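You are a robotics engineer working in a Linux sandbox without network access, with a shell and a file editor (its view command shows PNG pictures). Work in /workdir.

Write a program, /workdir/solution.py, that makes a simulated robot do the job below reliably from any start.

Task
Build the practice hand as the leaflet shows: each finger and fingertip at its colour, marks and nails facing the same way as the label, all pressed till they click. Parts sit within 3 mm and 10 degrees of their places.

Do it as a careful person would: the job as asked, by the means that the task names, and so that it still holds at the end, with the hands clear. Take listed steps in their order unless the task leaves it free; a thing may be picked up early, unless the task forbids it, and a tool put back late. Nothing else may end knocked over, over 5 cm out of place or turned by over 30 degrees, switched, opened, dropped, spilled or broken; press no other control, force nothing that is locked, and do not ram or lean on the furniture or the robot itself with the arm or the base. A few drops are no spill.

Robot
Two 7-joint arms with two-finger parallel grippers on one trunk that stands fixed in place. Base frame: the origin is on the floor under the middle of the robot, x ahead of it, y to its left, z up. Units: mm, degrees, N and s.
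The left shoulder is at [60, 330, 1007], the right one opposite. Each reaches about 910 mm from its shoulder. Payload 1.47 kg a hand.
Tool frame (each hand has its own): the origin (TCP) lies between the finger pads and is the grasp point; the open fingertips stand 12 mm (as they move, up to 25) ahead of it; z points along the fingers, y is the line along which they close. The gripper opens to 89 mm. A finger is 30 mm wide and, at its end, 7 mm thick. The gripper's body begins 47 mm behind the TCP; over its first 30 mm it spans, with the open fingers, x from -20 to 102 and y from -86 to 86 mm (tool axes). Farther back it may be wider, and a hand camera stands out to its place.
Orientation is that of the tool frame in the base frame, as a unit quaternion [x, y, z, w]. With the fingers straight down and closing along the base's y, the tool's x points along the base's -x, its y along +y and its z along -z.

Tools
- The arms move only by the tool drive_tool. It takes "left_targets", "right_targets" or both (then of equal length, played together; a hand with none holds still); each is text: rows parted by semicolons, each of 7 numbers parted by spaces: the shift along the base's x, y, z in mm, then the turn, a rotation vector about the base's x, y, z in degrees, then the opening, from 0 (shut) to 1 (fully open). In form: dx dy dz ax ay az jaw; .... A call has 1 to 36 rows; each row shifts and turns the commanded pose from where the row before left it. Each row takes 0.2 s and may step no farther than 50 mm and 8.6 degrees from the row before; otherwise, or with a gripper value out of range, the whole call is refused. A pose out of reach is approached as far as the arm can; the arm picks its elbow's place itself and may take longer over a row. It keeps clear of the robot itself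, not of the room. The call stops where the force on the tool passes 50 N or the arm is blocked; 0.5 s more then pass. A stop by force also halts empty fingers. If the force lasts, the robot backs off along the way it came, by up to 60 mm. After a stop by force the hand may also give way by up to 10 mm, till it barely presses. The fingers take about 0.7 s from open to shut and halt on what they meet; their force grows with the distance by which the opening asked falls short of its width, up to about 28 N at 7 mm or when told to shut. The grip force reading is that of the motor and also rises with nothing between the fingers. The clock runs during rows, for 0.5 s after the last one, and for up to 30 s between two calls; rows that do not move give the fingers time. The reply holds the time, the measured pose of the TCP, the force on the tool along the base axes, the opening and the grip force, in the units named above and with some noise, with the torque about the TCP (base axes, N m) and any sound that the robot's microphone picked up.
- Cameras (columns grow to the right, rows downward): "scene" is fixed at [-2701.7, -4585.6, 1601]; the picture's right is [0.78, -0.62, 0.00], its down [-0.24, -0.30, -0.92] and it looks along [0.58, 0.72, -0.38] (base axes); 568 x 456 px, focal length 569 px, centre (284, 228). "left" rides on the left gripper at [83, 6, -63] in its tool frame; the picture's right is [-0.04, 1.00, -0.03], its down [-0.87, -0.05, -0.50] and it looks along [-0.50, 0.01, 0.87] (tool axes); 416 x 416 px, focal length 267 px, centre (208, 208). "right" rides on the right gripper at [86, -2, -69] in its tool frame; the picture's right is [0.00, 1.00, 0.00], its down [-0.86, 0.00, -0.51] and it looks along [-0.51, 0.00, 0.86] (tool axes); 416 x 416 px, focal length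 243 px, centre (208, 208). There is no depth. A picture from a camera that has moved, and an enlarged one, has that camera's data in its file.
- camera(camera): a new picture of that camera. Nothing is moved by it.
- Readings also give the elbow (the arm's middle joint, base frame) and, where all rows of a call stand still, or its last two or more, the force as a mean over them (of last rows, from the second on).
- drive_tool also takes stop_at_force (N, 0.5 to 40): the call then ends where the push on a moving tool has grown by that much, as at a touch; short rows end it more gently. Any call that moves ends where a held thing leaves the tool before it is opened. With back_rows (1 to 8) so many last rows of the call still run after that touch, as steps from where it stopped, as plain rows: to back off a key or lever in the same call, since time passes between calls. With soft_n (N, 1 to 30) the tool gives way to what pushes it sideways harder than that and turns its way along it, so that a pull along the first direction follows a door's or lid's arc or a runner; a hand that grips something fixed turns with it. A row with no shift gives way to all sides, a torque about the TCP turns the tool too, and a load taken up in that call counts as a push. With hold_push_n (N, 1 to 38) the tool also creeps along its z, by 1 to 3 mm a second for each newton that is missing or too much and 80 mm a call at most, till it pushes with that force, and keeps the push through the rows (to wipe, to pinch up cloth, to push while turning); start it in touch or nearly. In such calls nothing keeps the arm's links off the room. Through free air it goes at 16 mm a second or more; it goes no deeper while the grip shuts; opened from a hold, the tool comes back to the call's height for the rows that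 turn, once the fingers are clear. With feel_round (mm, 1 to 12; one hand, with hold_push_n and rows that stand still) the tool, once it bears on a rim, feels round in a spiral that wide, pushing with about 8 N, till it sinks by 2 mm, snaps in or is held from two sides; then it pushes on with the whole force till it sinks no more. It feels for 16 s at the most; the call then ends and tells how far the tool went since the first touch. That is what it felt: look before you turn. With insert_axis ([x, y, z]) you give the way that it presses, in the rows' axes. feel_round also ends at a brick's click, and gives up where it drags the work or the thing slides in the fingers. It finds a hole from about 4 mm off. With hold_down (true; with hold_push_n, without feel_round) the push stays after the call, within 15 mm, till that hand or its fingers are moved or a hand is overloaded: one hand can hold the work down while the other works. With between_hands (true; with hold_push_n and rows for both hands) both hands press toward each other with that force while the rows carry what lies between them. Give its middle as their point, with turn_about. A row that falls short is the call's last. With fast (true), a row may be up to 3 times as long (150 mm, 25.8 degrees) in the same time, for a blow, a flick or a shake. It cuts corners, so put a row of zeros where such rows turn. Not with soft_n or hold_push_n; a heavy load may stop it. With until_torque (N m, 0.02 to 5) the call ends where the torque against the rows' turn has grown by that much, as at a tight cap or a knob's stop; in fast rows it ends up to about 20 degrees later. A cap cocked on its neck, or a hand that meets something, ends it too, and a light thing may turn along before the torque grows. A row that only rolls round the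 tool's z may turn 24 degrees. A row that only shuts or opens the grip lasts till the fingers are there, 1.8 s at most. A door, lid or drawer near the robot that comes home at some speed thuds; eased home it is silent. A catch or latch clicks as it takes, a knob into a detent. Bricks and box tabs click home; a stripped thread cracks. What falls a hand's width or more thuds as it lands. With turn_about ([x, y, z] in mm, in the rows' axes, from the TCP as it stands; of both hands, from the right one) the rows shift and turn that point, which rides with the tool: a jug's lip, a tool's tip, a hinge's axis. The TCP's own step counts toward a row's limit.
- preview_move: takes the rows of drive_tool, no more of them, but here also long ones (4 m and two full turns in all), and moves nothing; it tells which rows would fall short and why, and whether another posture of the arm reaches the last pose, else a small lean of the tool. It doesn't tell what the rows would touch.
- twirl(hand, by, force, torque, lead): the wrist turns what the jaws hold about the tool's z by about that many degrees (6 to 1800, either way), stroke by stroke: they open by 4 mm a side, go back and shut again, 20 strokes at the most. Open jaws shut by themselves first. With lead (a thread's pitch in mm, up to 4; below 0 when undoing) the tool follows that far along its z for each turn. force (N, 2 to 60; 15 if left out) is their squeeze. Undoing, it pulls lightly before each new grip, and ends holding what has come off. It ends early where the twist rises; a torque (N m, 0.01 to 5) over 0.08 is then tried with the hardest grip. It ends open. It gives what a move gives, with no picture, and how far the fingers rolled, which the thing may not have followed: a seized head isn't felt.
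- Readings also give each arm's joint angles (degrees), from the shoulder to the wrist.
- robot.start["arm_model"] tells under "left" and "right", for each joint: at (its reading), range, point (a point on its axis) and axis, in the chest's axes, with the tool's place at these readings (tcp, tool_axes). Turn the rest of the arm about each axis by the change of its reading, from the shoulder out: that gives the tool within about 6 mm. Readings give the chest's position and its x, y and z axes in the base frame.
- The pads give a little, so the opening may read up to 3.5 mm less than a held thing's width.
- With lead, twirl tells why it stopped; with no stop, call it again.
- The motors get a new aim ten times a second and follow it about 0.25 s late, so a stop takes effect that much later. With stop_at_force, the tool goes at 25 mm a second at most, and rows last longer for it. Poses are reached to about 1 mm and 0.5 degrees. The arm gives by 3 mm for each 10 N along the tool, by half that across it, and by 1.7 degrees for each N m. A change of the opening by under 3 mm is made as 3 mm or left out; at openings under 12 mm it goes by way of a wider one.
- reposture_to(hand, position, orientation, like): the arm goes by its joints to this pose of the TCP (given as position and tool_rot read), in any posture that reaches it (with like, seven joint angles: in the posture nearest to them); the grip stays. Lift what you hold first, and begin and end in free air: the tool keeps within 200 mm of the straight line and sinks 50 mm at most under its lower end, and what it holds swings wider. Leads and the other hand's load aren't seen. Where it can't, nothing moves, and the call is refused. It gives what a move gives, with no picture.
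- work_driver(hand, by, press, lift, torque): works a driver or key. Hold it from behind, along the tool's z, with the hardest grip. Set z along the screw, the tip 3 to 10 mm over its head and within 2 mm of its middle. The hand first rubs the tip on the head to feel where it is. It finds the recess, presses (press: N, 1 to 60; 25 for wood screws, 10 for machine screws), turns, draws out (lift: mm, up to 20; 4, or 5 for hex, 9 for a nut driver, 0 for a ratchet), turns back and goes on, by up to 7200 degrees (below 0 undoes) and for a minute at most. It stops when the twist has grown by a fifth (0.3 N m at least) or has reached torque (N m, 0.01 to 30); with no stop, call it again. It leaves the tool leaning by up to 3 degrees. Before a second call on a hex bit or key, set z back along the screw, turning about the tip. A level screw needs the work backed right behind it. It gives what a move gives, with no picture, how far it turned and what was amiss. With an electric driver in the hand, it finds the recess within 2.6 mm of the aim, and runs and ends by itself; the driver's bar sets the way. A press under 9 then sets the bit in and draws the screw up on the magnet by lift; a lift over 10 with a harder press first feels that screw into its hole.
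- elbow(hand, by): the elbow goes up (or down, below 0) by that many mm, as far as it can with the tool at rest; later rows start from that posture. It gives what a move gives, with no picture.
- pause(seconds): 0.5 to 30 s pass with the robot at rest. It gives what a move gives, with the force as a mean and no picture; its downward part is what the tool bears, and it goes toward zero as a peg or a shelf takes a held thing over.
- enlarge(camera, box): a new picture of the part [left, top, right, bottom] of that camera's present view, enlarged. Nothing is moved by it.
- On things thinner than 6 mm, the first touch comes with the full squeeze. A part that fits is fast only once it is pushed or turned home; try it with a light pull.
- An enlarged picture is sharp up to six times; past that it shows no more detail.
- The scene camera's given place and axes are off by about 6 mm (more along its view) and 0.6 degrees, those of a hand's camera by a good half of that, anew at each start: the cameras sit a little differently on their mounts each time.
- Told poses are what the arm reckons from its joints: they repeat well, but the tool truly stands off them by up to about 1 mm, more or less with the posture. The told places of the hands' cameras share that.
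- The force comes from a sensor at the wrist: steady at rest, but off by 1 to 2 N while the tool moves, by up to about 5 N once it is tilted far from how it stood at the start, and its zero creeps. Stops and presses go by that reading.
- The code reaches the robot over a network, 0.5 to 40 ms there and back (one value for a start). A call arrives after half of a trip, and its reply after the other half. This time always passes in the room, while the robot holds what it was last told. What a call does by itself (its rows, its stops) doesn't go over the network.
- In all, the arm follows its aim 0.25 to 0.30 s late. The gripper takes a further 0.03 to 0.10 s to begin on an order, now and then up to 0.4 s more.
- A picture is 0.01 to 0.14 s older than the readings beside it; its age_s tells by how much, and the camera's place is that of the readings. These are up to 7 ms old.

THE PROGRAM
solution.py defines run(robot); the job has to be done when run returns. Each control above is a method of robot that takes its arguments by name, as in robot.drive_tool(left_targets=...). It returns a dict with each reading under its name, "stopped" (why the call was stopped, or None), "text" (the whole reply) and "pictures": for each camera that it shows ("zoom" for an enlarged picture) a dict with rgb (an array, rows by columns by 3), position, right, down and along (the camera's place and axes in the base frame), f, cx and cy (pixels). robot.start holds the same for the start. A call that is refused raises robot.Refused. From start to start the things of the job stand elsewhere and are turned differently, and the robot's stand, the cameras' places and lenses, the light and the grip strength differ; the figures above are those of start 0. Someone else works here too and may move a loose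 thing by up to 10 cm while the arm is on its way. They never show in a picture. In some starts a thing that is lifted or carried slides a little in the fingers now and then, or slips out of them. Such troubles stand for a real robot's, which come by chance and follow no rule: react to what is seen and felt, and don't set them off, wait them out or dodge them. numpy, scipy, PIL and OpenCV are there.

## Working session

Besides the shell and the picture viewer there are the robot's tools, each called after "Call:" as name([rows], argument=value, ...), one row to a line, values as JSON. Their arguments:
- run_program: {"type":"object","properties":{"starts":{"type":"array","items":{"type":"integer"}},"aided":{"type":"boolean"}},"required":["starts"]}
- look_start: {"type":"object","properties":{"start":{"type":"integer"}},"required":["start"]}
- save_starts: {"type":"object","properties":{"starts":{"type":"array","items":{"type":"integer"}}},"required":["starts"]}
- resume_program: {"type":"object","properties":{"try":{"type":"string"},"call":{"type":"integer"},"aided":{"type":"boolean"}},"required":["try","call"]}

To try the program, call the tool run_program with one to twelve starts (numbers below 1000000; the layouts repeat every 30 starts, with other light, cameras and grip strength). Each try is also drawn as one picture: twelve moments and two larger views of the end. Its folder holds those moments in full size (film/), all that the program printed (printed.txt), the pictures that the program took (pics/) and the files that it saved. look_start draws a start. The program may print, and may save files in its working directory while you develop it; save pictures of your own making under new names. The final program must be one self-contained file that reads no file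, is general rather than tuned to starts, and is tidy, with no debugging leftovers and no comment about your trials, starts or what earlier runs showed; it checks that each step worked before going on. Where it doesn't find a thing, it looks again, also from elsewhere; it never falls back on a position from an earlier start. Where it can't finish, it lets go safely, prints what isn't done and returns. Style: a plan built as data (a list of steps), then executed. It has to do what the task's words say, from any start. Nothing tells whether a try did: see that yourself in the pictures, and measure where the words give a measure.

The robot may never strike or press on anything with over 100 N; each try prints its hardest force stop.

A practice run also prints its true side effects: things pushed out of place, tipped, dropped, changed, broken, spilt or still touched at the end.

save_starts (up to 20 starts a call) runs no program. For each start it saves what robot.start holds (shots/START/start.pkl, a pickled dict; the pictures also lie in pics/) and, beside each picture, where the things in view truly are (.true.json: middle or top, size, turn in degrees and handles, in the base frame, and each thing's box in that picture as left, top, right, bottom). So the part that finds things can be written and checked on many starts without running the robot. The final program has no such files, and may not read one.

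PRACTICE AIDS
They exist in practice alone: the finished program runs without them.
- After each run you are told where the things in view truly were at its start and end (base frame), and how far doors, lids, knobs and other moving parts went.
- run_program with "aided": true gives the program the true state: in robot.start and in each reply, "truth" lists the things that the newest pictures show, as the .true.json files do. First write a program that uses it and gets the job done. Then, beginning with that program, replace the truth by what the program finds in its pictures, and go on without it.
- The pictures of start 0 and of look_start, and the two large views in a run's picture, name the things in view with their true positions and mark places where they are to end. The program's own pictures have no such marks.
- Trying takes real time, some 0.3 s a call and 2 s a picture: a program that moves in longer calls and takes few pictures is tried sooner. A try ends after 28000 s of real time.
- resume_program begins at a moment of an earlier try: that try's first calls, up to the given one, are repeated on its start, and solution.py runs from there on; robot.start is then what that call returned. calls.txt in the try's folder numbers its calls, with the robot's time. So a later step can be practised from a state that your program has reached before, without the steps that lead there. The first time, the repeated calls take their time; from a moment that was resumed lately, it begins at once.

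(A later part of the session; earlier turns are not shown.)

```bash
cd /workdir; head -90 runs/021_start61/log.txt
```

```text
   48 c24   see v8 rack 0.45  [ 594.2 -172.6  760.8] z[  0   0 100] yaw-85
   48 c24   see v8 stand 0.65  [607.1  75.4 761.2] z[  0   0 100] yaw-156
   48 c24   see v8 palm 0.81  [610.  407.5 786.6] z[-43 -90  -8] yaw-26
   48 c24   see v8 palm board 0.78  [618.4 306.3 761.1] z[  0   0 100] yaw93
   86 c36   see v14 red finger 0.54  [502.7 -46.1 774.9] z[ 78 -62  -1] yaw49
   86 c36   see v14 yellow finger 0.77  [660.5 -54.2 776.1] z[-14 -99  -1] yaw-10
   86 c36   see v14 teal finger 0.56  [ 642.6 -268.3  780.3] z[  0   0 100] yaw-88
   86 c36   see v14 purple finger 0.66  [ 629.6 -118.7  780.3] z[  0   0 100] yaw-96
   86 c36   see v14 pink finger 0.51  [ 655.7 -137.9  775.7] z[ 48 -88  -1] yaw-150
   86 c36   see v14 red tip 0.44  [ 576.6 -142.   775. ] z[37 93 -2] yaw132
   86 c36   see v14 yellow tip 0.60  [ 590.7 -302.9  774.4] z[-75  66   0] yaw-136
   86 c36   see v14 teal tip 0.56  [ 593.5 -274.8  774.5] z[83 56  2] yaw134
   86 c36   see v14 purple tip 0.71  [594.4 -66.8 775.1] z[  -2 -100    1] yaw6
   86 c36   see v14 pink tip 0.37 REJECTED [ 475.7 -245.   768.9] z[ -2 100   2] yaw-179
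   86 c36   see v14 red finger 0.52  d[-0.1 -0.  -0. ] r[-0.2  0.2  1.4]
   86 c36   see v14 yellow finger 0.79  d[-0.2  0.  -0.1] r[-0.1  0.2  1.4]
   86 c36   see v14 teal finger 0.56  d[-0.   0.  -0.2] r[-0.   0.1 -1.6]
   86 c36   see v14 purple finger 0.65  d[0. 0. 0.] r[-0.  -0.   1.7]
   86 c36   see v14 pink finger 0.51  d[ 0.1 -0.1 -0. ] r[-0.1 -0.1  0. ]
   86 c36   see v14 red tip 0.44  d[ 0. -0.  0.] r[-0.1  0.   0.3]
   86 c36   see v14 yellow tip 0.60  d[ 0.2  0.  -0. ] r[-0.  -0.3 -0.1]
   86 c36   see v14 teal tip 0.56  d[0.1 0.  0. ] r[ 0.  -0.3  0.1]
   86 c36   see v14 purple tip 0.71  d[-0.1 -0.   0. ] r[-0.   0.1  0.3]
   86 c36   see v14 pink tip 0.38 REJECTED [ 475.9 -245.1  769.4] z[ -2 100   1] yaw-179
   86 c36   see v14 rack 0.46  d[-0.3 -0.2 -0.1] r[ 0.  -0.   0.1]
   86 c36  HUNT pink tip [ 594.  -172.3  770.2]
  127 c42   see v17 pink tip 0.49  [ 476.1 -244.8  769.1] z[ -4 100   1] yaw-178
  127 c42 PART palm
  127 c42  grip left w56 lean 35 twist -122 padend [-0.  -2.6  5.6] total 6.8
  144 c46   see v18 palm 0.60  d[ 1.   1.8 -0.7] r[-0.6 -0.2  1.3]
  144 c46  grip left w56 lean 34 twist -122 padend [-0.  -2.6  5.6] total 6.7
  147 c48   jaw 72 -> 72.0 F [ 0.  -1.6  0.1]
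  152 c49   feel None {'beyond': 0} off [-0.1 -1.1  0.9] F [-0.1 -1.4  0.3]
  155 c51   jaw 0 -> 56.0 F [ 0.8 -1.4 -0.1]
  158 c54   inhand v19 0.49 d[-0.3  0.3  1.1] r[ 0.2  0.5 -1.2]
  158 c54  next spot [560.  200.  766.8] z[  0   0 100] yaw120 lean 60 twist 47 cam high
  165 c56   inhand v20 0.52 d[ 0.3 -0.   0. ] r[ 0.   0.2 -0.4]
  168 c57   feel 2.8 {'beyond': 8, 'slow': 10} off [ 0.  -0.1  2.8] F [-0.4 -2.  -0.3]
  170 c58   jaw 72 -> 71.6 F [-0.5 -1.9 -0.9]
  172 c59  grip left w29 lean 0 twist -46 padend [ 5.  -0.  87.7] total 0.6
  178 c61   see v21 palm -0.53 REJECTED d[ 0.9 -2.9 -0.1] r[-2.9 -1.8  1.8]
  178 c61  HUNT palm [568.2 185.8 822.8]
  190 c67   see v24 palm 0.85  [577.  195.8 782.3] z[ 92 -40   2] yaw66
  190 c67  grip left w56 lean 32 twist -13 padend [0.  1.4 7.9] total 9.2
  198 c69   see v25 palm 0.73  d[-0.3  0.3  0.1] r[-0.2  0.1  0. ]
  198 c69  grip left w56 lean 31 twist -12 padend [-0.  -2.6  5.6] total 7.1
  201 c71   jaw 61 -> 60.4 F [-0.5  1.1  0.8]
  207 c72   feel -0.7 {'beyond': np.float64(3.9048293832236345)} off [ 0.3  0.6 -0.7] F [-0.3  0.9  1.4]
  209 c74   jaw 0 -> 56.0 F [-0.5  0.8  1.3]
  212 c77   inhand v26 0.51 d[-0.2 -0.4  1. ] r[ 0.   0.6 -0. ]
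  212 c77  next spot [560.  200.  766.8] z[  0   0 100] yaw120 lean 60 twist 46 cam high
  218 c79   inhand v27 0.52 d[0.  0.1 0. ] r[ 0.1 -0.2  0.3]
  222 c80   feel 2.0 {'beyond': 8, 'slow': 10} off [ 0.2 -0.   2. ] F [-0.2 -1.9 -0.3]
  223 c81   jaw 72 -> 72.4 F [-0.2 -1.9 -1.2]
  225 c82  grip left w29 lean 0 twist -46 padend [ 5.  -0.  87.7] total 0.6
  231 c84   see v28 palm -0.61 REJECTED d[11.   5.6  3.3] r[  13.6    3.6 -175.5]
  231 c84  HUNT palm [568.2 185.8 822.8]
  244 c90   see v31 palm 0.85  [590.7 198.2 782.5] z[ 87 -50   2] yaw60
  244 c90  grip left w56 lean 32 twist -19 padend [0.  1.4 7.9] total 9.8
  252 c92   see v32 palm 0.73  d[0.1 0.3 0.2] r[-0.1 -0.1  0.1]
  252 c92  grip left w56 lean 31 twist -19 padend [-0.  -2.6  5.6] total 7.6
  255 c94   jaw 61 -> 60.8 F [-0.3  0.9  0.9]
  261 c95   feel -1.2 {'beyond': np.float64(4.220864527715103)} off [ 0.1  0.2 -1.2] F [-0.5  1.2  1.3]
  263 c97   jaw 0 -> 56.0 F [-0.9  1.3  1. ]
  266 c100   inhand v33 0.50 d[-0.1 -0.8  1.5] r[-0.2  0.3  0.3]
  266 c100  next spot [560.  200.  766.8] z[  0   0 100] yaw120 lean 60 twist 46 cam high
  272 c102   inhand v34 0.52 d[ 0.  -0.1 -0. ] r[ 0.  -0.   0.1]
  276 c103   feel 2.6 {'beyond': 8, 'slow': 10} off [-0.4  0.2  2.6] F [-0.2 -2.2 -0.4]
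  277 c104   jaw 72 -> 72.0 F [-0.4 -2.2 -1.3]
  279 c105  grip left w29 lean 0 twist -46 padend [ 5.  -0.  87.7] total 0.6
  285 c107   see v35 palm -0.00 REJECTED d[-7.  10.8  1. ] r[  2.7  -5.1 174. ]
  285 c107  HUNT palm [568.2 185.8 822.8]
  298 c113   see v38 palm 0.67  [550.  197.6 760.7] z[  0  -1 100] yaw104
  298 c113  grip left w29 lean 0 twist 119 padend [ 5.  -0.  87.7] total 0.6
  302 c115   see v39 palm 0.41  d[ 0.1  0.3 -1.1] r[ 0.3 -0.3 -0. ]
  302 c115  grip left w29 lean 1 twist 119 padend [ 5.  -0.  87.7] total 0.6
  305 c117   jaw 45 -> 44.8 F [ 0.5 -0.4 -0.1]
  310 c118   feel None {'beyond': 0} off [ 0.3 -0.4 -0.5] F [ 0.2 -0.2  0. ]
  313 c120   jaw 0 -> 28.4 F [ 0.1 -0.1 -0.2]
  315 c123   inhand v40 0.36 d[ 0.2 -1.   1.4] r[-0.8 -0.5  0.2]
  315 c123  next home [607.1  75.4 785.2] z[  0   0 100] yaw-156 lean 1 twist -131 cam low
  325 c126   see v41 stand 0.46  d[0.7 0.2 0. ] r[0. 0. 0.]
  327 c128   inhand v42 0.41 d[0.2 0.  0.6] r[0.1 1.  0.3]
  327 c128   refine stand d[0.  0.1 0.1] r[ 0.   0.2 -0. ]
  332 c130   feel 18.2 {'beyond': 2, 'slow': 30} off [-0.8 -0.5 18.2] F [-0.1 -0.2 -1.9]
  335 c131   push 7  moved [  0.2  -0.6 -16.9] 0.5deg F [-0.3 -0.8  5.4] op 28.4
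  338 c132   push 16  moved [ 0.2 -0.4 -0.1] 0.0deg F [-1.2  0.  14.7] op 28.4
  338 c133    ! ['heard: snap']
  341 c133   push 25  moved [-0.7  0.1 -0.9] 0.0deg F [ 1.1 -0.9 21.9] op 28.4
  343 c134   jaw 44 -> 44.0 F [ 0.3 -0.2  0.2]
```

```bash
cd /workdir && wc -l src/*.py dev/*.py && wc -l runs/021_start61/log.txt && sed -n 90,260p runs/021_start61/log.txt | cut -c1-220
```

```text
   191 src/a_geom.py
    62 src/b_views.py
    92 src/c_shapes.py
   105 src/c_things.py
    78 src/d_render.py
   132 src/e_fit.py
    89 src/f_calib.py
   141 src/g_find.py
   197 src/h_scene.py
    65 src/i_room.py
   151 src/j_plan.py
    87 src/k_arms.py
   130 src/l_look.py
   211 src/m_build.py
    29 dev/base0.py
    71 dev/base1.py
    67 dev/collect.py
    13 dev/ds.py
    51 dev/kin.py
    59 dev/lib.py
    85 dev/models.py
    15 dev/mont.py
     7 dev/params.py
    30 dev/rect.py
    38 dev/refine.py
    15 dev/t_big.py
    10 dev/t_cal.py
    25 dev/t_cal2.py
    15 dev/t_col.py
    12 dev/t_col2.py
    16 dev/t_find.py
    24 dev/t_inst.py
    12 dev/t_looks.py
     9 dev/t_noway.py
    15 dev/t_pad.py
    28 dev/t_plan.py
    28 dev/t_ref.py
    11 dev/t_show.py
    22 dev/t_tones.py
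    11 dev/t_v.py
    17 dev/truthtab.py
    58 dev/wrap.py
  2524 total
350 runs/021_start61/log.txt
  343 c134   jaw 44 -> 44.0 F [ 0.3 -0.2  0.2]
  345 c135 DONE palm
  345 c135 PART teal finger
  345 c135  grip right w17 lean 10 twist 101 padend [ 7.5  2.  37.5] total 3.0
  358 c138   see v43 teal finger 0.41  d[0.1 0.1 0.4] r[-0.  -0.2  4.3]
  358 c138  grip right w17 lean 10 twist 105 padend [ 7.5  2.  37.5] total 3.0
  361 c140   jaw 33 -> 32.8 F [0.4 0.1 0. ]
  366 c141   feel None {'beyond': 0} off [ 0.4 -0.3 -0.1] F [0.1 0.2 0.1]
  368 c143   jaw 0 -> 16.4 F [0.2 0.1 0.1]
  371 c146   inhand v44 0.48 d[-0.4 -0.5 -0.4] r[-0.7  0.1 -0.3]
  371 c146  next home [616.7  79.2 897.4] z[  0   0 100] yaw-156 lean 10 twist 3 cam high
  377 c148   see v45 stand 0.51  d[-0.6  0.4 -0.3] r[-0.1 -0.1 -0.1]
  380 c150   inhand v46 0.29 d[-0.  -0.1 -0.2] r[-0.1  0.2 -0.6]
  380 c150   refine palm d[-0.1 -0.2 -0.4] r[-0.1 -0.3  0.1]
  384 c152   feel 9.7 {'beyond': 2, 'slow': 30} off [-0.3 -0.3  9.7] F [ 0.3  0.1 -0.4]
  388 c153   push 7  moved [-0.1 -0.1 -8.4] 0.6deg F [-1.5 -0.6  7.2] op 16.4
  388 c154    ! ['heard: snap']
  391 c154   push 16  moved [-0.1  0.3 -1.4] 0.8deg F [-2.8 -2.  14.6] op 16.4
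  393 c155   jaw 32 -> 32.4 F [ 0.1  0.2 -0.2]
  395 c156 DONE teal finger
  395 c156 PART yellow finger
  395 c156  grip right w17 lean 32 twist 54 padend [ 3.5 -0.  -8. ] total 15.5
  399 c158   see v47 yellow finger 0.69  d[ 0.3 -0.1 -0.5] r[ 0.2 -0.2 -2.1]
  399 c158  grip right w17 lean 33 twist 55 padend [ 3.5  0.1 -8. ] total 15.5
  403 c160   jaw 24 -> 23.6 F [0.1 0.1 0.1]
  407 c161   feel None {'beyond': np.float64(5.67714206550432)} off [ 0.4  0.2 -5.9] F [-0.1  0.1  0.1]
  410 c163   jaw 0 -> 18.0 F [0.  0.2 0.4]
  413 c166   inhand v48 0.45 d[-0.4  0.   0.7] r[ 0.1 -0.  -1.9]
  413 c166  next spot [571.7 220.3 775.8] z[-50 -87   0] yaw-30 lean 31 twist 11 cam high
  420 c168   inhand v49 0.32 d[-0.9 -0.2  0.2] r[-0.3  0.6  1.1]
  424 c169   feel -0.8 {'beyond': 8, 'slow': 10} off [-0.3  0.  -0.8] F [ 0.1 -0.2  0.3]
  425 c170   jaw 34 -> 33.6 F [0.2 0.  0.1]
  427 c171  grip right w17 lean 60 twist 14 padend [ 6.3  1.6 39.4] total 8.7
  432 c173   see v50 yellow finger 0.69  d[0.6 0.6 0.8] r[ 0.7 -7.3  1.2]
  432 c173  grip right w17 lean 60 twist 13 padend [ 5.3  1.2 40.9] total 10.4
  436 c175   jaw 33 -> 32.8 F [0.3 0.  0.1]
  440 c176   feel -2.4 {'beyond': np.float64(5.8666403494224415)} off [-0.   0.4 -2.4] F [ 0.5 -0.3  1.2]
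  442 c178   jaw 0 -> 15.6 F [ 0.3 -0.1  0.4]
  445 c181   inhand v51 0.51 d[-1.4 -0.7  0.3] r[-0.3 -0.7 -0.9]
  445 c181  next hole [625.1 -69.2 779.8] z[  0   0 100] yaw-85 lean 38 twist -94 cam low
  453 c183   see v52 rack -0.04 REJECTED d[-0.9 -0.7  0.2] r[-0.   0.  -0.2]
  453 c183  HUNT rack [ 594.  -172.3  770.2]
  466 c189   see v55 rack 0.67  d[ 0.  -0.1  0.1] r[-0. -0. -0.]
  475 c192   inhand v56 0.48 d[0.1 0.  0.1] r[-0.1  0.5  1.1]
  475 c192   refine rack d[-0.6  0.4 -0.2] r[-0.   0.1  0.1]
  481 c194   feel 0.6 {'beyond': 2, 'slow': 30} off [ 0.3 -0.   0.6] F [-0.1  0.2  0. ]
  482 c195   jaw 32 -> 31.6 F [ 0.1  0.2 -0.1]
  484 c196  grip left w17 lean 0 twist -35 padend [-7.7 -2.1 25.9] total 1.2
  498 c199   see v57 yellow finger 0.57  d[ 0.9 -0.2  0.7] r[ 0.1  0.2 -1.4]
  498 c199  grip left w17 lean 0 twist -36 padend [-7.7 -2.1 25.9] total 1.2
  502 c201   jaw 33 -> 32.8 F [ 0.2 -0.5 -0.2]
  506 c202   feel None {'beyond': 0} off [-0.1  0.8 -0.2] F [ 0.5 -0.1 -0.1]
  509 c204   jaw 0 -> 16.8 F [ 0.3 -0.4 -0.2]
  511 c207   inhand v58 0.61 d[0.2 0.3 0.8] r[0.1 0.  0.2]
  511 c207  next home [639.3  88.5 896.6] z[  0   0 100] yaw-156 lean 0 twist -120 cam high
  516 c209   see v59 stand 0.52  d[ 0.7 -0.5 -0. ] r[-0.   0.1  0. ]
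  520 c211   inhand v60 0.48 d[-5.8 -0.7 -3. ] r[ 0.1  2.3 -2.4]
  520 c211   refine palm d[1.3 0.2 0.6] r[ 0.2 -0.1 -0.6]
  524 c213   feel 11.8 {'beyond': 2, 'slow': 30} off [ 0.6 -0.2 11.8] F [ 1.5  0.1 -0.7]
  528 c214   push 7  moved [ 0.3 -0.2 -2.3] 0.2deg F [0.5 0.6 7.1] op 16.8
  529 c216   inhand v61 0.39 d[4.6 1.  2.5] r[-0.1 -1.7  1.8]
  529 c216   refine palm d[-0.5  0.1  0.2] r[0.  0.3 0.1]
  534 c218   feel 9.2 {'beyond': 2, 'slow': 30} off [ 0.8 -0.4  9.2] F [ 0.3 -0.3 -0.2]
  537 c219   push 7  moved [ 0.4 -0.1 -8.5] 0.1deg F [0.3 0.3 7.9] op 16.8
  540 c220   push 16  moved [ 0.2  0.2 -0.2] 0.3deg F [-0.3  0.7 15.2] op 16.8
  540 c221    ! ['heard: snap']
  543 c221   push 25  moved [ 0.3  0.6 -1. ] 0.4deg F [-0.8  1.5 25.7] op 16.8
  545 c222   jaw 33 -> 33.2 F [ 0.1 -0.4 -0.2]
  547 c223 DONE yellow finger
  547 c223 PART red finger
  547 c223  grip left w17 lean 0 twist 2 padend [-6.4 -1.3 16.5] total 15.1
  553 c225   see v62 red finger 0.65  d[ 1.1  0.4 -0.2] r[-0.   0.8 -4. ]
  553 c225  grip left w17 lean 0 twist 2 padend [-6.3 -1.8 16.5] total 15.1
  557 c227   jaw 33 -> 33.2 F [ 0.2 -0.4 -0.3]
  561 c228   feel -1.9 {'beyond': np.float64(5.652425940617663)} off [-0.1 -0.1 -1.9] F [-0.2 -0.1  0.3]
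  563 c230   jaw 0 -> 17.2 F [-0.1 -0.5 -0.2]
  566 c233   inhand v63 0.53 d[-0.3 -0.3  0.7] r[ 0.  -1.1  1.3]
  566 c233  next spot [567.7 213.4 775.5] z[-50 -87   0] yaw-30 lean 2 twist -105 cam high
  573 c235   inhand v64 0.50 d[ 0.  -0.   0.2] r[0.  0.2 0.4]
  577 c236   feel -2.4 {'beyond': 8, 'slow': 10} off [ 0.2  0.2 -2.4] F [ 0.1 -0.3  0.1]
  578 c237   jaw 33 -> 32.8 F [-0.1 -0.4 -0.2]
  580 c238  grip right w17 lean 60 twist 14 padend [6.2 1.8 9. ] total 11.3
  597 c242   see v65 red finger 0.68  d[-3.1  0.3 -1.7] r[ 0.7 -3.  16.3]
  597 c242  grip right w17 lean 63 twist 14 padend [ 6.5 -0.  17.4] total 8.6
  601 c244   jaw 33 -> 32.4 F [0.2 0.1 0.3]
  604 c245   feel None {'beyond': 0} off [ 0.1  0.  -0. ] F [ 0.3 -0.1  0.3]
  606 c247   jaw 0 -> 17.2 F [0.3 0.1 0.5]
  609 c250   inhand v66 0.40 d[-1.4  0.1  0.1] r[ 0.4 -0.6  0.4]
  609 c250  next hole [625.2 -68.5 779.7] z[  0   0 100] yaw-85 lean 31 twist -109 cam low
  618 c252   see v67 rack 0.05 REJECTED d[-0.3 -4.2  0.1] r[ 0.   0.  -0.2]
  618 c252  HUNT rack [ 594.3 -171.7  770.1]
  630 c258   see v70 rack 0.68  d[ 0.4 -0.3  0.2] r[ 0.  -0.1 -0.3]
  639 c261   inhand v71 -0.17 d[-0.   0.1  1. ] r[ 0.3 -1.   2.7]
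  639 c261   refine rack d[ 0.7 -0.1  1.5] r[ 0.2  0.1 -0.2]
  645 c263   feel None {'beyond': 2, 'slow': 30} off [-0.2  0.6 -1.3] F [-0.2  0.2  0. ]
  646 c264   jaw 33 -> 32.8 F [-0.1  0.2  0.1]
  648 c265  grip left w17 lean 0 twist 114 padend [-7.7  2.1 22.9] total 2.1
  663 c268   see v72 red finger 0.59  d[-0.2 -0.8  0.1] r[-0.3 -0.5 -1.1]
  663 c268  grip left w17 lean 1 twist 113 padend [-7.7  2.1 22.9] total 2.0
  666 c270   jaw 33 -> 32.8 F [ 0.2 -0.2 -0.1]
  670 c271   feel None {'beyond': 0} off [0.6 0.1 0.3] F [ 0.1 -0.3  0. ]
  672 c273   jaw 0 -> 16.4 F [0.  0.2 0. ]
  675 c276   inhand v73 0.24 d[ 2.2 -0.2 -3.9] r[ 3.7 10.5  0.5]
  675 c276  next start [624.7 -69.8 781.6] z[  0   1 100] yaw-86 lean 12 twist 112 cam low
  680 c278   inhand v74 0.24 d[-1.1  0.5  2.2] r[-2.  -9.7  1.3]
  684 c279   feel -1.3 {'beyond': 8, 'slow': 10} off [ 0.3 -0.3 -1.3] F [0.1 0.  0.4]
  686 c280   jaw 32 -> 32.4 F [0.1 0.  0. ]
  687 c281  grip left w17 lean 1 twist 113 padend [-7.7  2.1 22.9] total 2.0
  690 c283   see v75 red finger 0.59  d[-0.7  0.7 -0.1] r[ 0.1  0.  -1.7]
  690 c283  grip left w17 lean 0 twist 112 padend [-7.7  2.1 22.9] total 2.0
  694 c285   jaw 33 -> 33.2 F [ 0.  -0.5  0. ]
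  698 c286   feel None {'beyond': 0} off [-0.5  0.3 -0.1] F [-0.1 -0.1 -0.1]
  700 c288   jaw 0 -> 16.4 F [ 0.1  0.  -0.1]
  703 c291   inhand v76 0.26 d[ 0.7 -0.3 -0.7] r[0.3 1.2 1.4]
  703 c291  next home [667.3 100.5 853.8] z[  0   0 100] yaw-157 lean 1 twist 27 cam low
  708 c293   see v77 stand 0.46  d[ 0.8  0.1 -0.3] r[ 0.  -0.1  0.1]
  712 c295   inhand v78 0.24 d[ 0.6 -0.2 -0.8] r[ 0.4  1.4 -1. ]
  712 c295   refine palm d[-0.8  0.4 -0.3] r[ 0.4  0.8 -0.4]
  717 c297   feel 9.3 {'beyond': 2, 'slow': 30} off [ 0.3 -0.3  9.3] F [0.  0.5 0. ]
  720 c298   push 7  moved [-0.7  0.1 -9.1] 0.5deg F [0.3 0.4 6.7] op 16.4
  723 c299   push 16  moved [ 0.6 -0.3 -0.2] 0.7deg F [-0.8  1.6 16.4] op 16.4
  723 c300    ! ['heard: snap']
  726 c300   push 25  moved [ 0.1  0.6 -1.1] 0.6deg F [-0.9  1.5 24.4] op 16.4
  728 c301   jaw 32 -> 32.4 F [ 0.  -0.1  0.1]
  729 c302 DONE red finger
  729 c302 PART pink finger
  729 c302  grip right w17 lean 39 twist 104 padend [ 3.8 -3.6 24.3] total 9.4
  744 c305   see v79 pink finger 0.69  d[ 0.1 -0.5  0.1] r[0.4 0.6 1.8]
  744 c305  grip right w17 lean 38 twist 104 padend [ 1.9 -2.  24.3] total 8.3
  748 c307   jaw 24 -> 23.6 F [-0.1  0.1 -0.2]
  752 c308   feel None {'beyond': np.float64(3.5951076955454786)} off [-0.   0.6 -1.9] F [-0.6 -0.3  2.9]
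  754 c310   jaw 0 -> 16.8 F [ 0.4 -0.5  0.7]
  757 c313   inhand v80 0.63 d[ 0.6 -1.1 -0.9] r[-1.1 -0.1  0.6]
  757 c313  next hole [ 641.9 -269.2  781.4] z[  0   0 100] yaw-85 lean 53 twist -136 cam low
  769 c316   see v81 rack -0.04 REJECTED d[-0.8  0.3 -1. ] r[  -0.    -0.  -179.6]
  769 c316  HUNT rack [ 593.9 -172.9  771.8]
  781 c322   see v84 rack 0.68  d[-0.5  0.6 -1.5] r[-0.2 -0.   0.1]
  791 c325   inhand v85 0.38 d[-0.1  0.1  0.1] r[ 1.   0.6 -0. ]
  791 c325   refine rack d[-0.5  0.1  0.5] r[0.1 0.2 0.2]
  797 c327   feel 0.5 {'beyond': 2, 'slow': 30} off [ 0.1 -0.2  0.5] F [ 0.2 -0.3  0.3]
  798 c328   jaw 33 -> 32.4 F [0.  0.  0.2]
  800 c329  grip right w17 lean 0 twist 90 padend [ 8.   0.  14.9] total 0.9
  810 c332   see v86 pink finger 0.49  d[ 0.5 -0.3  0.6] r[-0.1 -0.7 -0.6]
  810 c332  grip right w17 lean 0 twist 89 padend [ 8.   0.  14.9] total 0.9
  814 c334   jaw 33 -> 33.2 F [ 0.   0.4 -0.3]
  819 c335   feel None {'beyond': 0} off [-0.4 -0.2 -1. ] F [-0.2  0.3 -0.4]
  821 c337   jaw 0 -> 17.6 F [-0.1  0.5 -0.1]
  824 c340   inhand v87 0.47 d[-0.   0.1 -0.8] r[ 0.1  0.6 -0.4]
  824 c340  next home [573.2  60.5 896.5] z[ -2   0 100] yaw-157 lean 0 twist -14 cam high
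  830 c342   see v88 stand 0.47  d[-1.5  0.  -0.4] r[-0.1  0.   0.3]
  833 c344   inhand v89 0.29 d[ 0.1 -0.  -0.1] r[-0.1  0.1 -0.1]
  833 c344   refine palm d[ 0.1  0.1 -0.3] r[-0.   0.2 -0.7]
  839 c346   feel 1.7 {'beyond': 2, 'slow': 30} off [ 0.1 -0.   1.7] F [-0.3  0.5  0.4]
  842 c347   push 16  moved [ 0.1  0.1 -0.5] 1.4deg F [-1.  -0.1 15.9] op 17.6
  842 c348    ! ['heard: snap']
  845 c348   push 25  moved [-0.7 -0.2 -1.9] 0.6deg F [-1.9 -1.1 24.3] op 17.6
  846 c349   jaw 34 -> 33.2 F [-0.2  0.2 -0.3]
  848 c350 DONE pink finger
  848 c350 PART purple finger
  848 c350  grip right w17 lean 0 twist 66 padend [ 8.   0.  42.9] total 2.1
  853 c352   see v90 purple finger 0.48  d[0.6 0.6 0.2] r[-0.  -0.3  2. ]
  853 c352  grip right w17 lean 0 twist 68 padend [ 8.   0.  42.9] total 2.1
  856 c354   jaw 33 -> 33.2 F [-0.4  0.4 -0.4]
  860 c355   feel None {'beyond': 0} off [-0.8 -0.2 -0.2] F [-0.3  0.3 -0.3]
  863 c357   jaw 0 -> 16.8 F [ 0.   0.1 -0.4]
  866 c360   inhand v91 0.48 d[ 0.3  0.1 -0.9] r[ 0.1  0.3 -0.2]
  866 c360  next home [596.5  69.7 896.5] z[  0   0 100] yaw-157 lean 0 twist -13 cam low
  871 c362   see v92 stand 0.48  d[-0.1 -0.2 -0.2] r[ 0.  -0.  -0.6]
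  875 c364   inhand v93 0.32 d[ 0.4 -0.  -0.1] r[-0.1 -0.3 -1.5]
  875 c364   refine palm d[ 0.3 -0.4  0.3] r[-0.4 -0.1 -1.3]
  879 c366   feel 9.9 {'beyond': 2, 'slow': 30} off [0.1 0.3 9.9] F [-0.3  0.3 -0.4]
```

```bash
cd /workdir && cat src/m_build.py
```

```text
# ---------------------------------------------------------------- taking, inserting and pressing

TRIES = 16


class Builder(Explorer):

    def fit_part(self, name):
        """Brings a part to its place and presses it home, coming back from setbacks."""
        part, setbacks = self.scene.things[name], 0
        if not part.base.fitted:
            raise Lost(f'the {part.base.name} is not in place')
        if part.pose is None:
            self.hunt(part, part.home[:3, 3])
        for _ in range(TRIES):
            try:
                if not self.hold:
                    self.take(part, whim=setbacks / 2)
                self.deliver(part)
            except Setback as setback:
                print(f'{name}: {setback}')
                setbacks += 1
                self.recover()
            if part.fitted:
                return
        raise Lost(f'the {name} would not go home')

    def recover(self):
        """Gets the busy hand clear, and finds what has left its grip."""
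        side = self.busy
        self.arms.shift(side, 30 * UP, 5, stop_at_force=15)
        try:
            self.check_hold()
        except Setback:
            part, self.scene.held, self.hold = self.scene.held, None, None
            part.pose = None
            self.hunt(part, self.arms.tool(side)[:3, 3])

    def take(self, part, whim):
        arms, scene = self.arms, self.scene
        side, grip, room = self.line_up(part, whim)
        T = part.pose @ grip.pose
        arms.set_jaw(side, room.widest(T, grip.width))
        self.lower_round(side, T, grip, room)
        if not 0.6 * grip.width < arms.set_jaw(side, 0) < grip.width + 6:
            arms.set_jaw(side, room.widest(T, grip.width))
            raise Setback('the grip missed it')
        scene.held, self.hold = part, Hold(side, replace(grip, width=arms.opening(side)))
        arms.shift(side, 15 * UP, 4, still=0)
        arms.shift(side, 25 * UP, 10)
        self.check_hold()
        self.measure(self.look(side, place(arms.tool(side), self.load(side) * 1.2)))

    def line_up(self, part, whim):
        """Hovers over the part till a fresh look bears out the chosen grip."""
        arms, scene, seen = self.arms, self.scene, False
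        for _ in range(6):
            route = Route(scene, part, 0 if seen else whim)
            side, grip = route.first_grip({side: arms.tool(side) for side in SIDES})
            T = part.pose @ grip.pose
            top = place(part.pose, part.hull)[:, 2].max() - point(T, 25 * UP)[2]
            hover = within_reach(side, shifted(T, (top + 20 + part.shape.radius / 2) * UP))
            if seen and side == self.busy and max(apart(arms.tool(side), hover)) < 25:
                arms.slide(side, hover, 5, stop_at_force=6)
                return side, grip, route.room
            arms.jaw[side] = min(grip.width + 40, FULL_OPENING)
            self.travel(side, hover)
            view = self.look(side, around(part.middle, part.shape.radius + 22))
            seen = scene.confirm(part, [view])
            if not seen:
                centre, part.pose = part.middle, None
                self.hunt(part, centre)
        raise Setback('it does not keep still')

    def lower_round(self, side, T, grip, room):
        """Lowers the open pads round a part. Where they are to end just over the ground, they feel for it."""
        arms = self.arms
        gap = room.headroom(T, grip.width, grip.width + 5) + (finger_reach(arms.jaw[side]) - finger_reach(grip.width)) * T[2, 2]
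        touch = self.feel_down(side, T, beyond=gap + 2.5 if gap < 4 else 0)
        if touch is not None and touch + gap > 4:
            raise Setback('the pads met something on their way down')
        arms.slide(side, T if touch is None else shifted(T, (touch + gap) * UP), 2, still=1)

    def feel_down(self, side, T, beyond, slow=6):
        """Lowers the tool to that pose and so far beyond. Tells how high over the pose it touched, if it did."""
        arms, before = self.arms, self.arms.force(side)
        start = arms.tool(side)
        heights = np.minimum([30, slow, -beyond], start[2, 3] - T[2, 3])
        stops = [start, *shifted(T, heights[:, None] * UP)]
        if arms.drive(side, [P for A, B, step in zip(stops, stops[1:], (5, 5, 1.5)) for P in glide(side, A, B, step)], stop_at_force=3.5):
            return arms.tool(side)[2, 3] - T[2, 3]

    def measure(self, view):
        """Notes how the held part truly sits in the pads."""
        scene, hold = self.scene, self.hold
        T = view.tool @ invert(hold.grip.pose)
        frame = axes(view.tool[:3, 1], T[:3, 2] + 0.01 * view.tool[:3, 0])
        leeway = (3, 3, 0.5, 15, 1, 8) if scene.held.round else (3, 4, 1.5, 4, 2, 8)
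        T, score = scene.settle(scene.held, T, [view], scene.covers(scene.held, [view]), leeway, frame, trust=0.05)
        if score > 0.2:
            hold.grip = replace(hold.grip, pose=invert(T) @ view.tool)
            view.load[0].pose = T
        else:
            hold.shunned += ('home',)

    def deliver(self, part):
        """Takes the held part to its next stop."""
        route, rack = Route(self.scene, part), self.scene.things['rack']
        kind, stop = route.next_stop(self.hold.side, self.hold.grip, self.hold.shunned)
        if kind == 'home':
            clicks = self.arms.clicks
            self.insert(self.scene.whole(), part.base, pose(part.seat))
            self.press(clicks)
            self.let_go(part.home)
            part.fitted = self.arms.clicks > clicks
            if not part.fitted:
                raise Setback('it did not click')
        elif kind == 'hole':
            seat = invert(rack.pose) @ stop
            self.insert(rack, rack, seat)
            self.let_go(rack.pose @ seat)
        else:
            self.set_down(stop)

    def set_down(self, stop):
        side = self.hold.side
        self.travel(side, shifted(stop @ self.hold.grip.pose, 30 * UP))
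        self.measure(self.look(side, place(self.arms.tool(side), self.load(side) * 1.2)))
        touch = self.feel_down(side, stop @ self.hold.grip.pose, beyond=8, slow=10)
        self.check_hold()
        if touch is not None and touch > 12:
            self.scene.note_clutter(stop[:3, 3])
            raise Setback('its place is taken')
        self.let_go(stop)

    def insert(self, whole, base, seat):
        """Puts the held part into its seat on the base, as far as it goes without force."""
        arms, scene, hold, part = self.arms, self.scene, self.hold, self.scene.held

        def tool_at(height, by=np.eye(4)):
            return shifted(base.pose @ seat @ by @ hold.grip.pose, height * UP)

        self.travel(hold.side, tool_at(part.depth + 60))
        planned = tool_at(0)
        afar = self.look(hold.side, around(point(base.pose, seat[:3, 3]), 110))
        if not scene.confirm(whole, [afar]):
            self.hunt(whole, whole.middle)
        if max(apart(planned, tool_at(0))) > 8:
            raise Setback(f'the {whole.name} has moved')
        self.travel(hold.side, tool_at(part.depth + 12))
        for spin in (0, 0, 5, -5, 10, -10):
            mouth = point(base.pose, seat[:3, 3])
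            near = self.look(hold.side, np.vstack([around(mouth, 30 if part.round else 65), place(arms.tool(hold.side), self.load(hold.side))]))
            self.measure(near)
            scene.refine(whole, base, [near, afar])
            by = spun(spin)
            arms.slide(hold.side, tool_at(part.depth + 5, by), 3, stop_at_force=6)
            touch = self.feel_down(hold.side, tool_at(0, by), beyond=2, slow=30)
            if touch is not None and touch > part.depth / 2:
                arms.drive(hold.side, still=14, hold_push_n=7, soft_n=1, insert_axis=[0, 0, -1])
            self.check_hold()
            if (arms.tool(hold.side) - tool_at(0))[2, 3] < part.depth / 2:
                return
            arms.shift(hold.side, 10 * UP, 3)
        hold.shunned += ('hole' if base is whole else 'home',)
        raise Setback('it would not go in')

    def press(self, clicks):
        for force in (16, 25, 32, 38):
            if self.arms.clicks == clicks:
                self.arms.drive(self.hold.side, still=12, hold_push_n=force, soft_n=2, insert_axis=[0, 0, -1])

    def let_go(self, T):
        """Leaves the held part at that pose, and draws the hand clear of it."""
        arms, scene, part, side = self.arms, self.scene, self.scene.held, self.hold.side
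        tool = arms.tool(side)
        arms.set_jaw(side, Room(scene.relief()).widest(tool, self.hold.grip.width))
        part.pose, scene.held, self.hold = T, None, None
        if part.kind == 'palm':
            arms.shift(side, -60 * tool[:3, 2], 10, still=1)
        else:
            arms.shift(side, (place(T, part.hull)[:, 2].max() + 15 - point(tool, 25 * UP)[2]) * UP, 10, still=1)

    def withdraw(self):
        """Puts down what is still held, and takes the hands clear."""
        with suppress(Setback):
            if self.hold:
                self.set_down(self.scene.held.pose)
        with suppress(Setback):
            if self.busy:
                self.travel(self.busy, PARKED[self.busy])


# ---------------------------------------------------------------- the job

ORDER = ('teal', 'yellow', 'red', 'pink', 'purple')
PLAN = [(Builder.survey,), (Builder.find_parts,), (Builder.fit_part, 'palm'),
        *((Builder.fit_part, f'{colour} {kind}') for kind in ('finger', 'tip') for colour in ORDER)]


def run(robot):
    builder = Builder(robot)
    for number, (step, *arguments) in enumerate(PLAN):
        try:
            step(builder, *arguments)
        except (Lost, Setback) as trouble:
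            print(f'Stopped: {trouble}. Not done:', ', '.join(' '.join([step.__name__, *rest]) for step, *rest in PLAN[number:]))
            break
    builder.withdraw()
```

```bash
cd /workdir && sed -n 260,350p runs/021_start61/log.txt | cut -c1-160
```

```text
  879 c366   feel 9.9 {'beyond': 2, 'slow': 30} off [0.1 0.3 9.9] F [-0.3  0.3 -0.4]
  883 c367   push 7  moved [ 0.  -0.3 -8.7] 0.5deg F [-0.9  0.3  6.4] op 16.8
  886 c368   push 16  moved [ 0.8  0.8 -0.7] 0.7deg F [-1.7 -0.5 16.1] op 16.8
  886 c369    ! ['heard: snap']
  888 c369   push 25  moved [-2.  -0.9 -0.9] 0.8deg F [-2.3 -0.6 24.5] op 16.8
  890 c370   jaw 33 -> 32.4 F [-0.3  0.4 -0.5]
  892 c371 DONE purple finger
  892 c371 PART teal tip
  892 c371  grip right w17 lean 29 twist 27 padend [ 1.   0.1 10. ] total 12.8
  898 c373   see v94 teal tip 0.15 REJECTED d[-0.1  0.  -2.2] r[ 0.7 -1.6  2.4]
  898 c373  HUNT teal tip [ 607.8 -264.7  774.7]
  911 c379   see v97 teal tip 0.56  [ 593.4 -274.8  774.5] z[82 57 -2] yaw112
  911 c379  grip right w17 lean 1 twist 28 padend [-4.  -0.3 12. ] total 14.2
  920 c381   see v98 teal tip 0.53  d[-0.1  0.2 -0.6] r[ 0.2 -0.9  0.7]
  920 c381  grip right w17 lean 2 twist 28 padend [-4.  -0.2 12. ] total 14.2
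  925 c383   jaw 29 -> 28.8 F [-0.1  0.1 -0.3]
  929 c384   feel -1.9 {'beyond': np.float64(5.129094662880642)} off [ 0.3 -0.2 -1.9] F [-0.4  0.   0. ]
  931 c386   jaw 0 -> 16.8 F [-0.5 -0.1 -0.5]
  934 c389   inhand v99 0.23 d[0.5 0.2 0.7] r[-0.6  1.8  0.5]
  934 c389  next spot [ 620.  -387.5  768.8] z[  0 100   0] yaw180 lean 2 twist 95 cam low
  939 c391   inhand v100 0.21 d[ 0.   0.1 -0.1] r[ 0.1 -0.5  0. ]
  943 c392   feel 0.1 {'beyond': 8, 'slow': 10} off [ 0.2 -0.8  0.1] F [-0.1  0.3  0. ]
  945 c393   jaw 33 -> 32.4 F [-0.2  0.1 -0.2]
  946 c394  grip right w17 lean 53 twist -87 padend [5.5 0.3 6. ] total 9.5
  956 c397   see v101 teal tip 0.76  d[ 1.6  0.  -1.6] r[-0.  -1.1  1.3]
  956 c397  grip right w17 lean 54 twist -87 padend [5.5 0.2 6. ] total 9.6
  961 c399   jaw 33 -> 33.2 F [-0.3  0.4 -0.6]
  964 c400   feel -2.1 {'beyond': np.float64(5.764002381102205)} off [ 0.2  1.  -2.1] F [-0.4  0.1  0.3]
  967 c402   jaw 0 -> 16.8 F [-0.3  0.3 -0.6]
  970 c405   inhand v102 0.32 d[-2.3  0.2  0.3] r[-0.2  0.7  0.3]
  970 c405  next spot [540.  270.  760.8] z[  0   0 100] yaw180 lean 36 twist 129 cam low
  983 c408   inhand v103 -0.15 d[-0.  -0.1  0.1] r[-0.5  0.4 -0.3]
  986 c409   feel 4.2 {'beyond': 8, 'slow': 10} off [ 0.4 -0.2  4.2] F [0.1 0.2 0.2]
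  987 c410   jaw 33 -> 32.4 F [ 0.  -0.1 -0.3]
  989 c411  grip left w17 lean 0 twist 7 padend [8.  0.  1.5] total 1.0
 1005 c415   see v104 teal tip 0.49  d[ 1.8  5.1 -0.6] r[ 0.1  0.8 -0.9]
 1005 c415  grip left w17 lean 1 twist 7 padend [8.  0.  1.5] total 1.0
 1009 c417   jaw 33 -> 33.2 F [ 0.3  0.  -0.2]
 1013 c418   feel 0.2 {'beyond': np.float64(3.611198138271969)} off [0.3 0.1 0.2] F [-0.2 -0.4 -0.1]
 1016 c420   jaw 0 -> 16.8 F [ 0.1 -0.2 -0.3]
 1019 c423   inhand v105 0.37 d[ 2.6 -0.7 -4. ] r[-0.   7.5 -8.9]
 1019 c423  next home [617.5  79.3 955.5] z[  0   0 100] yaw-156 lean 7 twist 57 cam low
 1025 c425   see v106 stand 0.42  d[ 1.1 -0.2  0.2] r[-0.  -0.  -0.2]
 1027 c427   inhand v107 0.41 d[-1.2 -0.8 -0.3] r[-1.2  5.  -2.5]
 1027 c427   refine teal finger d[-0.4  0.1  0.7] r[-0.  -0.   0.6]
 1032 c429   feel 4.3 {'beyond': 2, 'slow': 30} off [0.3 0.3 4.3] F [-0.1  0.5  0.4]
 1035 c430   push 16  moved [-0.3  0.1  0. ] 0.7deg F [-0.2  0.7 15.5] op 16.8
 1038 c431   push 25  moved [-0.1  0.2 -0.2] 0.5deg F [-1.1  0.8 24.5] op 16.8
 1041 c432   push 32  moved [  0.6   1.1 -11. ] 0.6deg F [-0.9  2.4 31. ] op 16.4
 1044 c433   push 38  moved [-0.1  0.2 -0.2] 0.5deg F [-1.2  1.1 37.7] op 16.4
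 1046 c434   jaw 33 -> 33.2 F [-0.1  0.1  0.1]
 1048 c435 SETBACK it did not click
 1050 c436  grip left w17 lean 0 twist 63 padend [0.  0.  1.5] total 1.2
 1054 c438   see v108 teal tip 0.03 REJECTED d[-5.4  1.   0.7] r[ 9.9 12.9 -2.6]
 1054 c438  HUNT teal tip [616.9  79.2 973.9]
 1066 c444   see v111 teal tip -1.00 REJECTED None
 1078 c450   see v114 teal tip -1.00 REJECTED None
 1090 c456   see v117 teal tip -1.00 REJECTED None
 1103 c462   see v120 teal tip -1.00 REJECTED None
 1123 c469   see v123 teal tip -1.00 REJECTED None
 1137 c475   see v126 teal tip -1.00 REJECTED None
 1158 c482   see v129 teal tip -1.00 REJECTED None
 1179 c490   see v132 teal tip -1.00 REJECTED None
 1202 c498   see v135 teal tip -1.00 REJECTED None
 1225 c505   see v138 teal tip -1.00 REJECTED None
 1247 c512   see v141 teal tip -1.00 REJECTED None
 1260 c518   see v144 teal tip -1.00 REJECTED None
 1279 c525   see v147 teal tip -1.00 REJECTED None
 1303 c533   see v150 teal tip -1.00 REJECTED None
 1324 c541   see v153 teal tip -1.00 REJECTED None
 1339 c547   see v156 teal tip -1.00 REJECTED None
 1358 c554    ! ['left hand out of reach, approached as far as the arm can: row 19 (row 19: the arm is stretched; short by 7.0 mm and 4.0 degrees)']
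 1362 c554 SETBACK the left arm did not get there (None)
 1379 c560   see v161 teal tip 0.54  [664.  648.  761.8] z[29 -4 96] yaw-37
 1379 c560 SETBACK there is no way to get the teal tip from where it is to its place
 1383 c561 SETBACK there is no way to get the teal tip from where it is to its place
 1386 c562 SETBACK there is no way to get the teal tip from where it is to its place
 1389 c563 SETBACK there is no way to get the teal tip from where it is to its place
 1392 c564 SETBACK there is no way to get the teal tip from where it is to its place
 1395 c565 SETBACK there is no way to get the teal tip from where it is to its place
 1398 c566 SETBACK there is no way to get the teal tip from where it is to its place
 1401 c567 SETBACK there is no way to get the teal tip from where it is to its place
 1404 c568 SETBACK there is no way to get the teal tip from where it is to its place
 1407 c569 SETBACK there is no way to get the teal tip from where it is to its place
 1407 c570    ! ['left hand out of reach, approached as far as the arm can: row 4 (row 4: the arm is stretched; short by 5.0 mm and 0.0 degrees)']
 1410 c570 SETBACK there is no way to get the teal tip from where it is to its place
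 1410 c571    ! ['left hand out of reach, approached as far as the arm can: row 1 (row 1: the arm is stretched; short by 5.0 mm and 0.0 degrees)']
 1411 c571 SETBACK there is no way to get the teal tip from where it is to its place
 1411 c572    ! ['left hand out of reach, approached as far as the arm can: row 1 (row 1: the arm is stretched; short by 5.0 mm and 0.0 degrees)']
 1413 c572 SETBACK there is no way to get the teal tip from where it is to its place
 1413 c573    ! ['left hand out of reach, approached as far as the arm can: row 1 (row 1: the arm is stretched; short by 5.0 mm and 0.0 degrees)']
```

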